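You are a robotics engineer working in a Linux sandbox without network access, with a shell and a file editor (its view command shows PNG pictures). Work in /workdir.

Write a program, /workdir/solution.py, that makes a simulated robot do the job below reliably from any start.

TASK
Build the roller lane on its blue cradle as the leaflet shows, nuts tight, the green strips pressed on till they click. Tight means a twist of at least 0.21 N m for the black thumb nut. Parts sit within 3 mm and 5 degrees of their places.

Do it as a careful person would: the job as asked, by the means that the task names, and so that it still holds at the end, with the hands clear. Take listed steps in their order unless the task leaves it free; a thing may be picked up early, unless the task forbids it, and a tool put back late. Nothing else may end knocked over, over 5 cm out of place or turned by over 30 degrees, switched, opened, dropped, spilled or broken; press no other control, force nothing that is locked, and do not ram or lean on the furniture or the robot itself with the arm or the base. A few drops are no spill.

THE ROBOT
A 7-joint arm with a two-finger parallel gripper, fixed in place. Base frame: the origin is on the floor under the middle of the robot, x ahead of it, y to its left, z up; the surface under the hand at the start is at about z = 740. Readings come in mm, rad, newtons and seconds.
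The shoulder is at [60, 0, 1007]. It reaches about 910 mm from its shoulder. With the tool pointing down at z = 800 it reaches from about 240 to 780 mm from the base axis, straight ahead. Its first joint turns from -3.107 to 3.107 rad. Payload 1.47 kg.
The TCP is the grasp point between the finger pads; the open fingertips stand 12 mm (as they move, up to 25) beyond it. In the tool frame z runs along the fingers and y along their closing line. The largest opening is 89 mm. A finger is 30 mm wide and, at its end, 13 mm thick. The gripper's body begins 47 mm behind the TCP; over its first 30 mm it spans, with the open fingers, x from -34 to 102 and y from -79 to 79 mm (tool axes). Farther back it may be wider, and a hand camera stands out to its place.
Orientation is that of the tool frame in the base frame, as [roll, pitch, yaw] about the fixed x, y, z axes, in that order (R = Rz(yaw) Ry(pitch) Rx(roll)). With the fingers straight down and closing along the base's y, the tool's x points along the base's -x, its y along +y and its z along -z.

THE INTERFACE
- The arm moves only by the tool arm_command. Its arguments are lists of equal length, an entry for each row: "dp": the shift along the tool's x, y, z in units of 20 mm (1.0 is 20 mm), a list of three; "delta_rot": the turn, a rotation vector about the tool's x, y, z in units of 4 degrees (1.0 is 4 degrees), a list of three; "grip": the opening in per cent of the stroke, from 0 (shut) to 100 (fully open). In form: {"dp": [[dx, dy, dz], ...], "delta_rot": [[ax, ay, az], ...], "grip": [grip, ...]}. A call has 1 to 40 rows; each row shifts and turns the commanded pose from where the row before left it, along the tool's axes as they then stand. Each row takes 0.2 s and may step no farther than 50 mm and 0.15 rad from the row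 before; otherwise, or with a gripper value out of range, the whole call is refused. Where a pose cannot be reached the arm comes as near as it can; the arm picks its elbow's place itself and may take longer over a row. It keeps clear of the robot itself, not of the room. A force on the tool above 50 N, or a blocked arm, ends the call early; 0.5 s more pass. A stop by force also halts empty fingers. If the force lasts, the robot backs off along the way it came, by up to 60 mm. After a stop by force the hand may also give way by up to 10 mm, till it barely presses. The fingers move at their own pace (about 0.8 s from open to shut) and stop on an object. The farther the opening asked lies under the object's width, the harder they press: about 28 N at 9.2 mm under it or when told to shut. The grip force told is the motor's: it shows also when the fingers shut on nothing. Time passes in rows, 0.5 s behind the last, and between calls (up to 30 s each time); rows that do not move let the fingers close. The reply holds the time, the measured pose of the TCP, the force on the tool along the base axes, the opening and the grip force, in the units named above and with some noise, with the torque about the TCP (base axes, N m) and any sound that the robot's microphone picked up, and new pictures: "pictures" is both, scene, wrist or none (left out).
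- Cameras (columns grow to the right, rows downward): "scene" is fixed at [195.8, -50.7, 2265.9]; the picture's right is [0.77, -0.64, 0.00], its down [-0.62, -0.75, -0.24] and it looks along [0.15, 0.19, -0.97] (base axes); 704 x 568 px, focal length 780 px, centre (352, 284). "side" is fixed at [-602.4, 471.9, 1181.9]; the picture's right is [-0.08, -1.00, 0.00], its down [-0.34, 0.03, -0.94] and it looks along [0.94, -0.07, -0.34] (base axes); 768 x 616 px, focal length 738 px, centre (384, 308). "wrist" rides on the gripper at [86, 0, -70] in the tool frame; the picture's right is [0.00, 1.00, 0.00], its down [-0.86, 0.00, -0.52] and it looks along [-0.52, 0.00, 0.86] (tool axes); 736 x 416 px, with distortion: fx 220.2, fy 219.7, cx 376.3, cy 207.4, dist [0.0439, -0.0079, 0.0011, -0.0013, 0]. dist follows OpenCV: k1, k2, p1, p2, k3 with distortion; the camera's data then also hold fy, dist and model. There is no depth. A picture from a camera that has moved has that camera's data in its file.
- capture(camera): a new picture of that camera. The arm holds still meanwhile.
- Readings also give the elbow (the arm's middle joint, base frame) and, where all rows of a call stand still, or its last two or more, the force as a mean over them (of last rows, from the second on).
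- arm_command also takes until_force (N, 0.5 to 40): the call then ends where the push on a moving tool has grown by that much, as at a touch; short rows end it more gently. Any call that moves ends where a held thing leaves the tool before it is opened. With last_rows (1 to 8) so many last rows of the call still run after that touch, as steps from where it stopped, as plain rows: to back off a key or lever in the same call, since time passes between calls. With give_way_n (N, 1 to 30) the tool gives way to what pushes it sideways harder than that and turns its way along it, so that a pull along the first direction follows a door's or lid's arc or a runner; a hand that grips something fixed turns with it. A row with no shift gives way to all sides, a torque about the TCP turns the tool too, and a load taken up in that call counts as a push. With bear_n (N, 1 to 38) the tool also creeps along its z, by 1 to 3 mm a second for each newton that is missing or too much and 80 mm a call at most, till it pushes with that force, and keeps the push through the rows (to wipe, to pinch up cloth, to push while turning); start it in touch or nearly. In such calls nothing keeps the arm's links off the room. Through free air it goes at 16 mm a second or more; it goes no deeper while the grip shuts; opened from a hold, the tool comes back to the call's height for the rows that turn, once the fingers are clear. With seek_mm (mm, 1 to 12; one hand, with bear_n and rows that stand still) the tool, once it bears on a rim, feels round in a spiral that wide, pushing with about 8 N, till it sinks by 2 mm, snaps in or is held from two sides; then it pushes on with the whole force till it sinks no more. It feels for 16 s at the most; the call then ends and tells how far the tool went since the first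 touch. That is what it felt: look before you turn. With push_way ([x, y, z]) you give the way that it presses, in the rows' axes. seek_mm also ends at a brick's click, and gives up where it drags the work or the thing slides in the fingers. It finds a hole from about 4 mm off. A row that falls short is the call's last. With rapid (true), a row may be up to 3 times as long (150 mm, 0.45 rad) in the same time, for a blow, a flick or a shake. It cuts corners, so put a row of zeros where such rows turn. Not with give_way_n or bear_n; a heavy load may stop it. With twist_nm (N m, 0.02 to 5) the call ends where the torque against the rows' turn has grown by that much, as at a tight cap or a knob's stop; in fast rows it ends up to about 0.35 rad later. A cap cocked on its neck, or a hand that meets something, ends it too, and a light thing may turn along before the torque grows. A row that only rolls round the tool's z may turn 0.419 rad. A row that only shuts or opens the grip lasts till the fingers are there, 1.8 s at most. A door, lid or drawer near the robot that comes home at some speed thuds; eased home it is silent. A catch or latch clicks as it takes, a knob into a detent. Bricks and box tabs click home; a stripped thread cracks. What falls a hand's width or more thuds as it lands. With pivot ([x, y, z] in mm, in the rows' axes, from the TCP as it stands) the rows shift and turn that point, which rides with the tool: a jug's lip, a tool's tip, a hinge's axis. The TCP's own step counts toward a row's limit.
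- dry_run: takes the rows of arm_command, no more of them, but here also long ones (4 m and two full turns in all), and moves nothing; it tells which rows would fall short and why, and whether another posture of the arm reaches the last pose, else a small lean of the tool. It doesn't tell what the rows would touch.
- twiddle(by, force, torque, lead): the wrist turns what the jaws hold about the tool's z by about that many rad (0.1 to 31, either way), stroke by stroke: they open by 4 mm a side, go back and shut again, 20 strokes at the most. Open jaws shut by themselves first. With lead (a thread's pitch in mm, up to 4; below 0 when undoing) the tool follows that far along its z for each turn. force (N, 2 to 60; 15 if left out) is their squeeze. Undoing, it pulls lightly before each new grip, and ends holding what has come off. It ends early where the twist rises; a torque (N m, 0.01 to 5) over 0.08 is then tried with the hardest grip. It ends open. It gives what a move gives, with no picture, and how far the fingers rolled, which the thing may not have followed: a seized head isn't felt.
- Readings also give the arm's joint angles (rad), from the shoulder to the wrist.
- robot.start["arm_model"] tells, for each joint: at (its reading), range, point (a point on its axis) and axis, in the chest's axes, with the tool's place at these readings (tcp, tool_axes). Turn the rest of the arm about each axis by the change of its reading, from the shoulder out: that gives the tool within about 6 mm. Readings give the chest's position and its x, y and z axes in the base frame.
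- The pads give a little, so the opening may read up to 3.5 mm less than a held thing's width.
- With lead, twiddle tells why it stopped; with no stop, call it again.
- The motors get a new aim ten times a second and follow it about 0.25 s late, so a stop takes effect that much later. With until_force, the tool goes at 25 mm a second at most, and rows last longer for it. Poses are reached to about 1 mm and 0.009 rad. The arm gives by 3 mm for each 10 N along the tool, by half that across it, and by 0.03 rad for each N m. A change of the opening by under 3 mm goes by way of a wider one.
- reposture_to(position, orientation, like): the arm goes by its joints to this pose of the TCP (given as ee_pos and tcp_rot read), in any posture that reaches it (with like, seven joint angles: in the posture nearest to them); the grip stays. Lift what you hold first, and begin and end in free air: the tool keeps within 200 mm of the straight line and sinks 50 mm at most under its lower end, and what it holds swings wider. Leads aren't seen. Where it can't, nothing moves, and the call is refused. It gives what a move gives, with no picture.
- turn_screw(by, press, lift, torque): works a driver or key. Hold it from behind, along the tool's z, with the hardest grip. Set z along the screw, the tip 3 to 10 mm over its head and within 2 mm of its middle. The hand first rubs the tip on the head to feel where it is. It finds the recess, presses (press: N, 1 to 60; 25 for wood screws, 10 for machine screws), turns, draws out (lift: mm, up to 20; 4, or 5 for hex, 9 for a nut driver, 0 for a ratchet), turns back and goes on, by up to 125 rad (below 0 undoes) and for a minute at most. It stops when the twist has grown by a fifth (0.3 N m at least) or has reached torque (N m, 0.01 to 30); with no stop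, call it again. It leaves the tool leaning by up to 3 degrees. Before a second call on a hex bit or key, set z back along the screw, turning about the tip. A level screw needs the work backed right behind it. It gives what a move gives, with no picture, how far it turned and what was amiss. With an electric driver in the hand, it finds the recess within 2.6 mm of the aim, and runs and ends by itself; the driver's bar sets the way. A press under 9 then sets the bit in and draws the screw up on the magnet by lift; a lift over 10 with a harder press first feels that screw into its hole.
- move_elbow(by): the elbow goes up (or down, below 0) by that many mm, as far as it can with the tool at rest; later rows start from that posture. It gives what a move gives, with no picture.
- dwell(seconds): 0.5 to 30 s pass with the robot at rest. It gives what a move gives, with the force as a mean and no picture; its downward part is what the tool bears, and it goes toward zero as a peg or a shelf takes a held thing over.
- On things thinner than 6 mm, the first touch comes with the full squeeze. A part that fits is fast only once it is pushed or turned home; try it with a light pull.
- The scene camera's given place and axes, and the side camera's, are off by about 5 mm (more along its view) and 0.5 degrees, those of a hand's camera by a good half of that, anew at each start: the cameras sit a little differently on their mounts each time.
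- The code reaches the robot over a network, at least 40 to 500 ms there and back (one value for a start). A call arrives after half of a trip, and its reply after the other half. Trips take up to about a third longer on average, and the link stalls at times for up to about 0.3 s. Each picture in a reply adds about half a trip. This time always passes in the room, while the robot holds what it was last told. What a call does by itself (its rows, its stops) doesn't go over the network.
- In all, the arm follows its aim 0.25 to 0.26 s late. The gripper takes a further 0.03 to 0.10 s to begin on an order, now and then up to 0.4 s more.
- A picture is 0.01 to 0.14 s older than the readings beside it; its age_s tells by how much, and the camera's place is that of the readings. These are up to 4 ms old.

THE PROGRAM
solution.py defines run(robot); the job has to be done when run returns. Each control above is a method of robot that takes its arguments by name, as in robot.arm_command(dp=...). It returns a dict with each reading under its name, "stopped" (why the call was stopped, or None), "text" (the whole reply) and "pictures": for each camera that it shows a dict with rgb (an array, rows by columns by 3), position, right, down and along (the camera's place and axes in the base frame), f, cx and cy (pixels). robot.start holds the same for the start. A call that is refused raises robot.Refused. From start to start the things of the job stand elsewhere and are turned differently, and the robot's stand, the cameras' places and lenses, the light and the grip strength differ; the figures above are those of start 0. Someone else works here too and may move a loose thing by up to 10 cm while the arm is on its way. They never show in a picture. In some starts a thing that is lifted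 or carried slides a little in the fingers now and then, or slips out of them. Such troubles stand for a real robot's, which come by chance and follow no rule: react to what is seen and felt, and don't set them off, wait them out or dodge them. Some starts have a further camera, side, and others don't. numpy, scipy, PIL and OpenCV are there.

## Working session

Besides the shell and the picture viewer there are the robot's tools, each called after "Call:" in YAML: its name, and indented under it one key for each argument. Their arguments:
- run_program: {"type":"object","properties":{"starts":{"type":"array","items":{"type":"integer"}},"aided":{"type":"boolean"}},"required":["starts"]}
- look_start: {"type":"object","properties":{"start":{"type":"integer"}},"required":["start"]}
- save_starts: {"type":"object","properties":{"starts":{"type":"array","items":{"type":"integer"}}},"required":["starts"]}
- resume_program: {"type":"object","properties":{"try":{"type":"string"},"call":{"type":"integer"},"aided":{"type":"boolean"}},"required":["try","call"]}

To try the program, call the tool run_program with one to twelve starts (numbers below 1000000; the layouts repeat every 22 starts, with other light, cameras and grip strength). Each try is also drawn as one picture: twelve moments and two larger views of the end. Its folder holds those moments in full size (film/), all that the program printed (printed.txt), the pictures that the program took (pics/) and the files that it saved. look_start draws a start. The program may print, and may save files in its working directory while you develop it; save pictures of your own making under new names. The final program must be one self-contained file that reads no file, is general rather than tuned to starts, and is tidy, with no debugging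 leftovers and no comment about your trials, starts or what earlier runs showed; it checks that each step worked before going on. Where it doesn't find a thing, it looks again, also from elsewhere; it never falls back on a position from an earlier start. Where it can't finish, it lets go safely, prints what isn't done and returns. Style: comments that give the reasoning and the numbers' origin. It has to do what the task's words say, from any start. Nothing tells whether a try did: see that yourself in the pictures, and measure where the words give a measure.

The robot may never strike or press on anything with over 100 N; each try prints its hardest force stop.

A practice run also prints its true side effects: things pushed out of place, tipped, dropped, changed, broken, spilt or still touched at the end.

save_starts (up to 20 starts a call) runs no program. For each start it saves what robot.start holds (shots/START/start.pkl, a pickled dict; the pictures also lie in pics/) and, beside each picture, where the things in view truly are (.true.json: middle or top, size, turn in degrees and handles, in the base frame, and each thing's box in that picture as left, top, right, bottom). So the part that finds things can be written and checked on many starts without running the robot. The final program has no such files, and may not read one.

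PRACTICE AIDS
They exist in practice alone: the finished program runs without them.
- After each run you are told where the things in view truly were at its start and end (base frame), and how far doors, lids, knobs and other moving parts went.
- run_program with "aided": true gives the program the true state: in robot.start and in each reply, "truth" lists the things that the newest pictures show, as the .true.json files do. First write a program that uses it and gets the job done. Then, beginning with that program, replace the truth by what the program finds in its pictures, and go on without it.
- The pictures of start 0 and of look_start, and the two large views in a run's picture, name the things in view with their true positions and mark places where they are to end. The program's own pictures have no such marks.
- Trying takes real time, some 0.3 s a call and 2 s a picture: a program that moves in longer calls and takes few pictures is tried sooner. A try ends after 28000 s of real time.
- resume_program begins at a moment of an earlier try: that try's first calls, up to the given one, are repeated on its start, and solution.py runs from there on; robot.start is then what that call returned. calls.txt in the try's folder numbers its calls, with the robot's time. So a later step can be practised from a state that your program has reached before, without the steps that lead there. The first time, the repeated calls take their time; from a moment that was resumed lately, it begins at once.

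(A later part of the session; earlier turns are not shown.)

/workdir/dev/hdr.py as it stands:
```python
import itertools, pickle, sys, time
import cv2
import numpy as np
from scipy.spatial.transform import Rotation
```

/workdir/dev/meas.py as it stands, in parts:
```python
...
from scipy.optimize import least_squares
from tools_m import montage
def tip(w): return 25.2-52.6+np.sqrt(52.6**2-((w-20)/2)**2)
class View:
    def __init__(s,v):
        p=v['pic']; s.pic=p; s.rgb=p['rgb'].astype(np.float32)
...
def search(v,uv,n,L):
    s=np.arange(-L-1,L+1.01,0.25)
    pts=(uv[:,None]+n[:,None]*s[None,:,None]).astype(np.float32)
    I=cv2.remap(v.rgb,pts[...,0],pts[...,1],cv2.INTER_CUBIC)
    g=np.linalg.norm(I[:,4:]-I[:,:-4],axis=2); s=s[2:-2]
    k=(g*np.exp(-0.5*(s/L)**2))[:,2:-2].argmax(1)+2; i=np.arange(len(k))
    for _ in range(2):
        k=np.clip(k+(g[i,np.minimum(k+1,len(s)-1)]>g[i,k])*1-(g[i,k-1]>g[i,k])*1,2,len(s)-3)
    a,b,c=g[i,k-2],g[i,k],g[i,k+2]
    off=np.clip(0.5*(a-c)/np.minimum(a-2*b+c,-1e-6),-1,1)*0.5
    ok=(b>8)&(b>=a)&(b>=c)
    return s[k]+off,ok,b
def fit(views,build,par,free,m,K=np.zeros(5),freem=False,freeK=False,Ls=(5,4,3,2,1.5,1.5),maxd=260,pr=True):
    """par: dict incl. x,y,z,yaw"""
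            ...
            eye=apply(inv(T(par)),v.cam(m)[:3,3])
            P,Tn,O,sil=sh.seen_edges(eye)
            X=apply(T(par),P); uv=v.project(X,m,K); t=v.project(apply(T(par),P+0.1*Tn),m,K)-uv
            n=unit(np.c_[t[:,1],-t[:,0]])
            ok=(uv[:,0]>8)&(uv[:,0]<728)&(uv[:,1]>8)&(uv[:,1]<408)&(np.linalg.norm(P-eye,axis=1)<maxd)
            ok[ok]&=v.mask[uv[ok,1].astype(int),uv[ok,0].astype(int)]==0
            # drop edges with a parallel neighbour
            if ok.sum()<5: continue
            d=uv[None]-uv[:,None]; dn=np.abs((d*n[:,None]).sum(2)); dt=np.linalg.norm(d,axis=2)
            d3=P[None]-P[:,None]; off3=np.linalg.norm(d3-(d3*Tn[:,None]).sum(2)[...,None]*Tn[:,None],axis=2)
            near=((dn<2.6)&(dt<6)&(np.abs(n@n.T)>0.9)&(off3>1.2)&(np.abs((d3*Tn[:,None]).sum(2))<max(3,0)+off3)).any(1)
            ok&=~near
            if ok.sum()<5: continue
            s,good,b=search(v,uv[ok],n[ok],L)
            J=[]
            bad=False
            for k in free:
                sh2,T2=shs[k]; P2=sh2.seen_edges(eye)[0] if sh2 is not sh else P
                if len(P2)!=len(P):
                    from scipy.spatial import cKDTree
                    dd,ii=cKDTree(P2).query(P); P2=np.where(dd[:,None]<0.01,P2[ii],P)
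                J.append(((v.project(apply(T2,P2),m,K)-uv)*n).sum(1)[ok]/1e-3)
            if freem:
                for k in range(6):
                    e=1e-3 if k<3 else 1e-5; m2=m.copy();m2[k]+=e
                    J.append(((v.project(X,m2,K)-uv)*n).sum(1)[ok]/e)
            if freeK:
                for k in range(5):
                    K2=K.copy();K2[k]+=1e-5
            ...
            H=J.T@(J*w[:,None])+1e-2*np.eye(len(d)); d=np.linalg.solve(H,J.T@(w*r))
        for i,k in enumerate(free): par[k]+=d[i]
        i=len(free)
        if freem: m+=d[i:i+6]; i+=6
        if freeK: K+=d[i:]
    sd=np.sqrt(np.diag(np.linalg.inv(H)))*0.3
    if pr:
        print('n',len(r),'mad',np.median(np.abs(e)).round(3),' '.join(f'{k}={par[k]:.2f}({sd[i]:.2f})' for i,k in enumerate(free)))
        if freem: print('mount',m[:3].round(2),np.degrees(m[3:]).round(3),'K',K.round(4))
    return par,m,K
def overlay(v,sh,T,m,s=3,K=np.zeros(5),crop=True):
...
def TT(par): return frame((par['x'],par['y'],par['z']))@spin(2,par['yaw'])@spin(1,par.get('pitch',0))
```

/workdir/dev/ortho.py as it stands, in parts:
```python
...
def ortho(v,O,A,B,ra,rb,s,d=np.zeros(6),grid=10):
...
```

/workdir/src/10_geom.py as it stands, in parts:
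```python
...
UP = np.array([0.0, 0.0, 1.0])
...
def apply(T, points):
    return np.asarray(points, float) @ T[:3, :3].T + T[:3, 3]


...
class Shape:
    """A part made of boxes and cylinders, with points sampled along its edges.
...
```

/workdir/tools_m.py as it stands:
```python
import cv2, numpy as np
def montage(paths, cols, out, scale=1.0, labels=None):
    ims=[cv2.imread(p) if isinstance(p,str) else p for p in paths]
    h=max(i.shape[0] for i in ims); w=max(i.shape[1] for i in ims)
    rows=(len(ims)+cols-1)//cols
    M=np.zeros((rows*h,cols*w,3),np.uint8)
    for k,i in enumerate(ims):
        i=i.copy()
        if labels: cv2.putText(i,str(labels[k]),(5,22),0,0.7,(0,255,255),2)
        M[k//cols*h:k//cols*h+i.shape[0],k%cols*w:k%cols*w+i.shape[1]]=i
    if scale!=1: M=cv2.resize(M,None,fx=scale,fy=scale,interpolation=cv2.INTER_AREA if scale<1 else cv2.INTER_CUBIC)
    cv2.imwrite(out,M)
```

View /workdir/tmp/a.png

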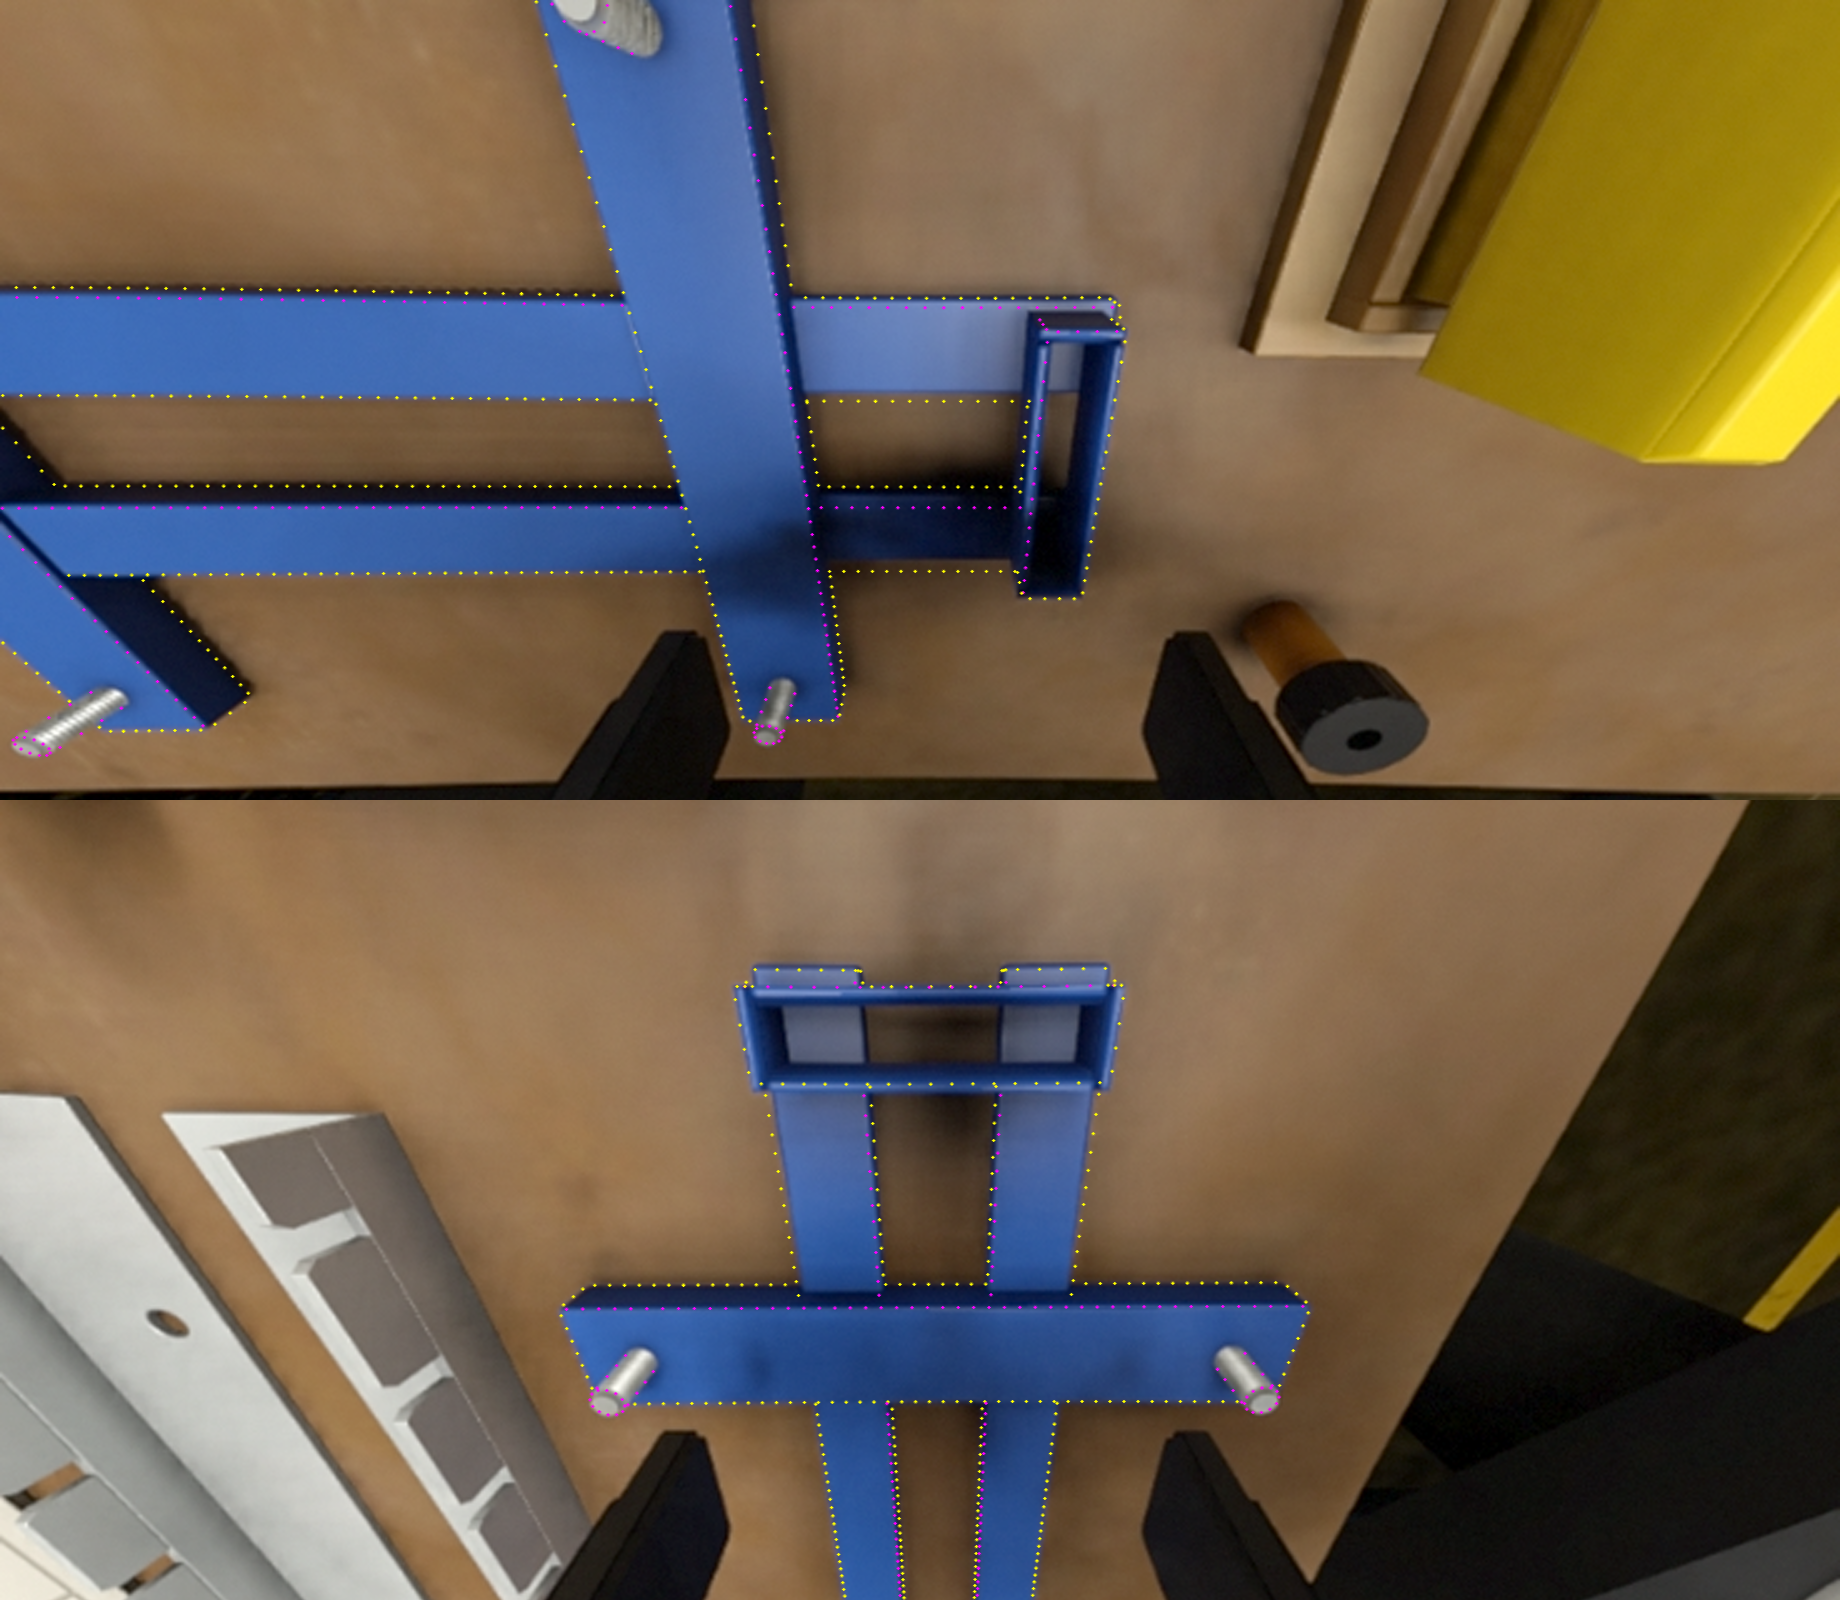

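```bash
cd /workdir && export OMP_NUM_THREADS=1 OPENBLAS_NUM_THREADS=1 && python3 - <<'E'
import re
s=open('dev/meas.py').read()
old=s[s.index("            d=uv[None]-uv[:,None]"):s.index("            ok&=~near")]
new='''            pr_=cKDTree(uv[ok]).query_pairs(6,output_type='ndarray'); idx=np.flatnonzero(ok); a_,b_=idx[pr_[:,0]],idx[pr_[:,1]]
            d3=P[a_]-P[b_]; off3=np.linalg.norm(d3-(d3*Tn[a_]).sum(1)[:,None]*Tn[a_],axis=1)
            hit=(np.abs(((uv[a_]-uv[b_])*n[a_]).sum(1))<2.6)&(np.abs((n[a_]*n[b_]).sum(1))>0.9)&(off3>1.2)
            near=np.zeros(len(P),bool); near[a_[hit]]=True; near[b_[hit]]=True
            if MODE['sil']: ok&=sil
            if MODE['zmin'] is not None: ok&=P[:,2]>MODE['zmin']
'''
s=s.replace(old,new).replace("from tools_m import montage","from tools_m import montage\nfrom scipy.spatial import cKDTree\ncv2.setNumThreads(1)\nMODE=dict(sil=False,zmin=None,ch=None)")
s=s.replace("                    from scipy.spatial import cKDTree\n","")
s=s.replace("    g=np.linalg.norm(I[:,4:]-I[:,:-4],axis=2); s=s[2:-2]","    if MODE['ch'] is not None: I=MODE['ch'](I)\n    g=np.linalg.norm(I[:,4:]-I[:,:-4],axis=2); s=s[2:-2]")
s=s.replace("        if freem: print(","        if pr==2: print('per view',[round(float(np.median(np.abs(e[np.array(VI)==i]))),2) for i in sorted(set(VI))])\n        if freem: print(")
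open('dev/meas.py','w').write(s)
E
cat > dev/m1.py <<'E'
import sys; sys.path.insert(0,'.')
exec(open('dev/meas.py').read())
V=[View(v) for v in pickle.load(open('runs/006_start0/views.pkl','rb'))]
def cradle(p,full=False):
    B=[(s*p['cx']-p['cw'],s*p['cx']+p['cw'],-p['cl'],p['cl'],0,p['ch']) for s in(-1,1)]
    B+=[(-100,100,*sorted((s*p['li'],s*p['lo'])),0,p['lh']) for s in(-1,1)]
    B+=[(100,p['le'],*sorted((s*p['li'],s*p['lo'])),0,p['eh']) for s in(-1,1)]
    B+=[(p['p0'],p['p1'],-p['pw'],p['pw'],p['eh'],p['ph'])]
    C=[(2,(a*p['sx'],b*p['sy'],0),p['sr'],p['ch'],p['sh']) for a in(-1,1) for b in(-1,1)]
    return Shape('blue',B,C,painted=7)
if __name__=='__main__':
  p=dict(x=360.5,y=262,z=740,yaw=-45,cx=100,cw=15.8,cl=95.8,ch=16,le=190,li=14.3,lo=35.3,lh=15,eh=6,p0=171,p1=186.3,pw=33.3,ph=29,sx=100,sy=79,sr=4,sh=34.5)
  m=np.r_[1.2,-1.76,-1.18,np.radians([0,-.03,-.17])]
  vs=V[:19]
  allp=['x','y','yaw','cx','cw','cl','ch','le','li','lo','lh','eh','p0','p1','pw','ph','sx','sy','sr','sh']
  MODE['zmin']=1
  p,m,K=fit(vs,cradle,p,allp,m,freem=True,Ls=(3,2,1.5),pr=2)
  p2,m2,K2=fit(vs,cradle,p,allp,m,freem=True,freeK=True,Ls=(1.5,1.5),pr=2)
  pickle.dump((p,m),open('tmp/cr.pkl','wb'))
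  MODE['sil']=True
  for name,ch in [('rgb',None),('R',lambda I:I[...,:1]),('B-R',lambda I:I[...,2:]-I[...,:1]),('R-.3B',lambda I:I[...,:1]-0.4*I[...,2:])]:
    MODE['ch']=ch; print(name)
    fit(vs,cradle,p,allp[:-4],m,freem=True,Ls=(2,1.5))
  # profiles
  v=V[15]; print(v.rgb[250:264,330].round()); print(v.rgb[170,305:318].round())
E
time python3 dev/m1.py
```

```text
n 5173 mad 0.293 x=360.47(0.01) y=261.96(0.01) yaw=-44.97(0.01) cx=99.99(0.01) cw=15.64(0.01) cl=95.74(0.03) ch=16.39(0.05) le=189.03(0.04) li=14.49(0.01) lo=35.24(0.01) lh=14.66(0.07) eh=7.82(0.07) p0=171.00(0.02) p1=186.07(0.03) pw=33.34(0.03) ph=29.36(0.06) sx=100.00(0.03) sy=78.96(0.03) sr=3.90(0.02) sh=34.79(0.06)
per view [0.22, 0.23, 0.27, 0.25, 0.21, 0.26, 0.23, 0.33, 0.28, 0.37, 0.24, 0.32, 0.45, 0.37, 0.65, 0.33, 0.29, 0.39, 0.35]
mount [ 1.16 -1.66 -1.01] [ 0.035 -0.027 -0.144] K [0. 0. 0. 0. 0.]
n 5164 mad 0.285 x=360.45(0.01) y=262.01(0.01) yaw=-44.96(0.01) cx=100.12(0.01) cw=15.69(0.01) cl=95.77(0.03) ch=16.18(0.05) le=189.14(0.03) li=14.52(0.01) lo=35.28(0.01) lh=14.49(0.07) eh=7.57(0.08) p0=171.11(0.02) p1=186.16(0.03) pw=33.37(0.03) ph=29.22(0.07) sx=100.05(0.03) sy=78.98(0.03) sr=3.91(0.02) sh=34.60(0.07)
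per view [0.22, 0.27, 0.26, 0.23, 0.21, 0.26, 0.25, 0.36, 0.28, 0.33, 0.26, 0.31, 0.4, 0.41, 0.35, 0.33, 0.29, 0.38, 0.35]
mount [ 1.25 -1.9  -0.9 ] [ 0.052 -0.056 -0.158] K [ 0.3875 -0.0347 -0.2471 -0.004   0.0014]
rgb
n 3047 mad 0.216 x=360.19(0.01) y=262.27(0.01) yaw=-44.96(0.01) cx=100.01(0.02) cw=15.45(0.02) cl=95.72(0.03) ch=16.24(0.07) le=189.50(0.04) li=14.87(0.01) lo=35.19(0.01) lh=14.77(0.08) eh=7.81(0.09) p0=171.35(0.03) p1=186.42(0.04) pw=33.42(0.03) ph=28.96(0.09)
mount [ 1.28 -1.67 -0.9 ] [ 0.088 -0.072 -0.152] K [0. 0. 0. 0. 0.]
R
n 2828 mad 0.398 x=360.46(0.02) y=261.96(0.02) yaw=-44.91(0.01) cx=100.11(0.03) cw=15.85(0.03) cl=95.86(0.04) ch=15.95(0.10) le=189.02(0.05) li=15.06(0.02) lo=35.07(0.02) lh=14.78(0.13) eh=7.98(0.12) p0=170.56(0.05) p1=185.69(0.05) pw=33.59(0.03) ph=27.80(0.13)
mount [ 1.21 -1.56 -0.68] [ 0.168 -0.026 -0.181] K [0. 0. 0. 0. 0.]
B-R
n 2932 mad 0.133 x=360.36(0.01) y=262.10(0.01) yaw=-44.96(0.00) cx=100.10(0.02) cw=15.64(0.03) cl=95.66(0.03) ch=16.33(0.08) le=188.58(0.19) li=14.10(0.01) lo=36.01(0.01) lh=13.46(0.08) eh=7.48(0.09) p0=170.71(0.09) p1=186.50(0.05) pw=33.38(0.04) ph=28.85(0.10)
mount [ 1.22 -1.75 -0.82] [ 0.081 -0.039 -0.179] K [0. 0. 0. 0. 0.]
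R-.3B
n 2974 mad 0.207 x=360.43(0.02) y=262.04(0.02) yaw=-44.97(0.01) cx=100.10(0.02) cw=15.77(0.03) cl=95.76(0.03) ch=15.98(0.08) le=189.05(0.07) li=13.95(0.01) lo=36.20(0.01) lh=12.89(0.10) eh=6.90(0.11) p0=170.77(0.05) p1=186.64(0.06) pw=33.49(0.03) ph=28.28(0.11)
mount [ 1.23 -1.83 -0.66] [ 0.101 -0.05  -0.175] K [0. 0. 0. 0. 0.]
[[ 21.  49. 113.]
 [ 21.  50. 114.]
 [ 22.  51. 115.]
 [ 23.  52. 115.]
 [ 23.  52. 116.]
 [ 24.  54. 118.]
 [ 24.  54. 117.]
 [ 25.  55. 118.]
 [ 26.  55. 118.]
 [ 27.  55. 118.]
 [ 28.  54. 117.]
 [ 29.  54. 117.]
 [ 31.  55. 116.]
 [ 32.  54. 114.]]
[[103.  74.  47.]
 [103.  74.  47.]
 [102.  73.  46.]
 [100.  72.  45.]
 [ 98.  70.  44.]
 [ 98.  70.  44.]
 [ 96.  69.  43.]
 [ 94.  68.  42.]
 [ 92.  66.  41.]
 [ 90.  64.  42.]
 [ 83.  62.  52.]
 [ 71.  63.  78.]
 [ 49.  60. 106.]]
real	1m1.743s
user	0m51.811s
sys	0m2.093s
```

```bash
cd /workdir && export OMP_NUM_THREADS=1 OPENBLAS_NUM_THREADS=1 && cat > dev/m2.py <<'E'
import sys; sys.path.insert(0,'.'); sys.path.insert(0,'dev')
exec(open('dev/meas.py').read())
import ortho as O_
RAW=pickle.load(open('runs/006_start0/views.pkl','rb'))
V=[View(v) for v in RAW]
m=np.r_[1.22,-1.75,-0.82,np.radians([0.081,-.039,-.179])]
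def rail(p):
    B=[(-p['L'],p['L'],p['y0'],p['y1'],0,p['ft']),(-p['L'],p['L'],p['y0'],p['yw'],0,p['sb'])]
    e=[-p['L']]+[x+s*p['sw'] for x in range(-140,141,40) for s in(-1,1)]+[p['L']]
    B+=[(e[i],e[i+1],p['y0'],p['yw'],p['sb'],p['h']) for i in range(0,18,2)]
    return Shape('grey',B,holes=[((s*p['hx'],0,p['ft']),p['hr']) for s in(-1,1)])
def roller(p):
    return Shape('w',cylinders=[(0,(0,0,0),p['r'],-p['L'],p['L']),(0,(0,0,0),p['hr'],-p['hl'],p['hl']),(0,(0,0,0),p['ar'],-p['al'],p['al'])],painted=1,step=3)
def nut(p):
    return Shape('k',cylinders=[(2,(0,0,0),p['r'],p['h0'],p['h']),(2,(0,0,0),p['sr'],0,p['h0'])],holes=[((0,0,p['h']),p['hr'])],painted=1,step=3)
def strip(p): return Shape('g',[(-p['L'],p['L'],-p['w'],p['w'],0,p['h'])])
def stop(p): return Shape('y',[(-p['t'],p['t'],-p['w'],p['w'],p['h0'],p['h']),(-p['tt'],p['tt'],-p['tw'],p['tw'],0,p['h0'])])
if __name__=='__main__':
    p=dict(x=467+6*.707,y=368+6*.707,z=740,yaw=-45,L=160,y0=-29,y1=17,yw=-26,ft=3,sb=18,sw=4,h=34,hx=100,hr=4.7)
    vs=[V[i] for i in (13,14,19,20,21,22,23,24,25,26,27)]
    p,_,_=fit(vs,rail,p,['x','y','yaw'],m,Ls=(4,3,2))
    p,_,_=fit(vs,rail,p,['x','y','yaw','L','y0','y1','yw','ft','sb','sw','h','hx','hr'],m,Ls=(3,2,1.5,1.5),pr=2)
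    T=TT(p)
    ims=[O_.ortho(RAW[22],apply(T,[0,-26,0]),T[:3,0],UP,(-70,70),(-5,40),10,m,5),O_.ortho(RAW[24],apply(T,[0,-26,0]),T[:3,0],UP,(-70,70),(-5,40),10,m,5),overlay(V[24],rail(p),T,m,2.5)]
    montage(ims,1,'tmp/a.png')
    p=dict(x=70,y=427,z=751,yaw=136,r=11,L=44,hr=5,hl=48,ar=3,al=56)
    vs=[V[i] for i in (40,44,45,46,47)]
    p,_,_=fit(vs,roller,p,['x','y','yaw'],m,Ls=(4,3,2))
    p,_,_=fit(vs,roller,p,['x','y','z','yaw','r','L','hr','hl','ar','al'],m,Ls=(3,2,1.5,1.5),pr=2)
    T=TT(p); ims=[O_.ortho(RAW[47],T[:3,3],T[:3,0],T[:3,1],(-62,62),(-16,16),12,m,5)]
    p=dict(x=298,y=518,z=762,yaw=45,r=11,L=44,hr=5,hl=48,ar=3,al=56)
    vs=[V[i] for i in (26,42,43,44,45)]
    p,_,_=fit(vs,roller,p,['x','y','yaw'],m,Ls=(4,3,2))
    p,_,_=fit(vs,roller,p,['x','y','z','yaw','r','L','hr','hl','ar','al'],m,Ls=(3,2,1.5,1.5),pr=2)
    T=TT(p); ims+=[O_.ortho(RAW[26],T[:3,3],T[:3,0],T[:3,1],(-62,62),(-16,16),12,m,5)]
    montage(ims,1,'tmp/b.png')
    p=dict(x=497,y=32,z=740,yaw=0,r=15,h0=32,h=44,sr=8,hr=4)
    vs=[V[i] for i in (16,17,30,32,33,37,38,39)]
    p,_,_=fit(vs,nut,p,['x','y'],m,Ls=(4,3,2))
    p,_,_=fit(vs,nut,p,['x','y','r','h0','h','sr','hr'],m,Ls=(3,2,1.5,1.5),pr=2)
    p=dict(x=762,y=77,z=740,yaw=49,L=160,w=5,h=22)
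    vs=[V[i] for i in (28,30,33,34,35,36)]
    MODE['ch']=lambda I:I[...,1:2]-I[...,:1]; MODE['sil']=True
    p,_,_=fit(vs,strip,p,['x','y','yaw'],m,Ls=(4,3,2))
    p,_,_=fit(vs,strip,p,['x','y','yaw','L','w','h'],m,Ls=(3,2,1.5,1.5),pr=2)
    T=TT(p); ims=[O_.ortho(RAW[i],apply(T,[-160,0,0]),T[:3,1],UP,(-15,15),(-5,30),20,m,5) for i in (35,36)]
    MODE['ch']=None; MODE['sil']=False
    p=dict(x=584,y=134,z=749,yaw=-46,t=7,w=42,h0=24,h=66,tt=4,tw=29)
    vs=[V[i] for i in (16,17,28,29,30,31,32,38,39)]
    p,_,_=fit(vs,stop,p,['x','y','yaw'],m,Ls=(4,3,2))
    p,_,_=fit(vs,stop,p,['x','y','yaw','t','w','h0','h','tt','tw'],m,Ls=(4,3,2,1.5,1.5),pr=2)
    T=TT(p); ims+=[O_.ortho(RAW[i],apply(T,[s*5,0,0]),T[:3,1],UP,(-50,50),(-15,72),8,m,5) for i,s in ((31,-1),(39,1))]
    montage(ims,2,'tmp/c.png')
E
time python3 dev/m2.py
```

```text
n 2217 mad 0.463 x=471.28(0.01) y=373.20(0.01) yaw=-44.97(0.00)
n 2405 mad 0.219 x=472.90(0.02) y=374.59(0.02) yaw=-44.96(0.00) L=160.06(0.03) y0=-31.08(0.02) y1=14.97(0.02) yw=-28.01(0.02) ft=3.34(0.01) sb=18.50(0.04) sw=3.60(0.02) h=34.52(0.01) hx=100.07(0.03) hr=4.62(0.02)
per view [0.45, 0.25, 0.18, 0.17, 0.16, 0.25, 0.36, 0.22, 0.38, 0.16, 0.19]
n 290 mad 0.581 x=70.21(0.03) y=427.07(0.03) yaw=135.68(0.04)
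n 334 mad 0.227 x=70.47(0.02) y=427.41(0.02) z=752.08(0.05) yaw=135.83(0.03) r=10.88(0.02) L=42.35(0.03) hr=2.77(0.10) hl=47.16(0.05) ar=2.70(0.04) al=55.45(0.06)
per view [0.3, 0.29, 0.22, 0.22]
n 379 mad 0.544 x=298.16(0.02) y=519.57(0.02) yaw=44.99(0.03)
n 356 mad 0.244 x=298.40(0.02) y=519.86(0.02) z=762.76(0.03) yaw=45.03(0.02) r=10.99(0.01) L=43.42(0.03) hr=4.60(0.09) hl=48.04(0.09) ar=2.86(0.04) al=56.60(0.06)
per view [0.18, 0.1, 0.47, 0.28, 0.32]
n 441 mad 0.641 x=496.59(0.03) y=32.48(0.03)
n 473 mad 0.275 x=496.53(0.02) y=32.57(0.02) r=14.75(0.02) h0=30.82(0.07) h=44.53(0.03) sr=9.60(0.05) hr=4.16(0.03)
per view [0.52, 0.25, 0.3, 0.12, 0.57, 0.21, 0.16, 0.21]
n 315 mad 0.383 x=762.47(0.09) y=77.80(0.10) yaw=49.04(0.02)
n 298 mad 0.3 x=762.41(1.39) y=77.90(1.60) yaw=49.07(0.02) L=159.98(2.12) w=5.04(0.03) h=22.10(0.06)
per view [0.91, 0.08, 0.44, 0.26, 0.43]
n 608 mad 0.911 x=583.57(0.02) y=134.35(0.03) yaw=-46.36(0.04)
n 533 mad 0.35 x=583.62(0.02) y=134.41(0.02) yaw=-46.46(0.04) t=6.90(0.03) w=41.87(0.03) h0=24.99(0.06) h=66.49(0.04) tt=5.66(0.05) tw=29.79(0.07)
per view [0.34, 0.28, 0.28, 0.7, 0.43, 0.17, 0.43, 0.29, 0.42]
real	0m23.325s
user	0m14.551s
sys	0m3.733s
```

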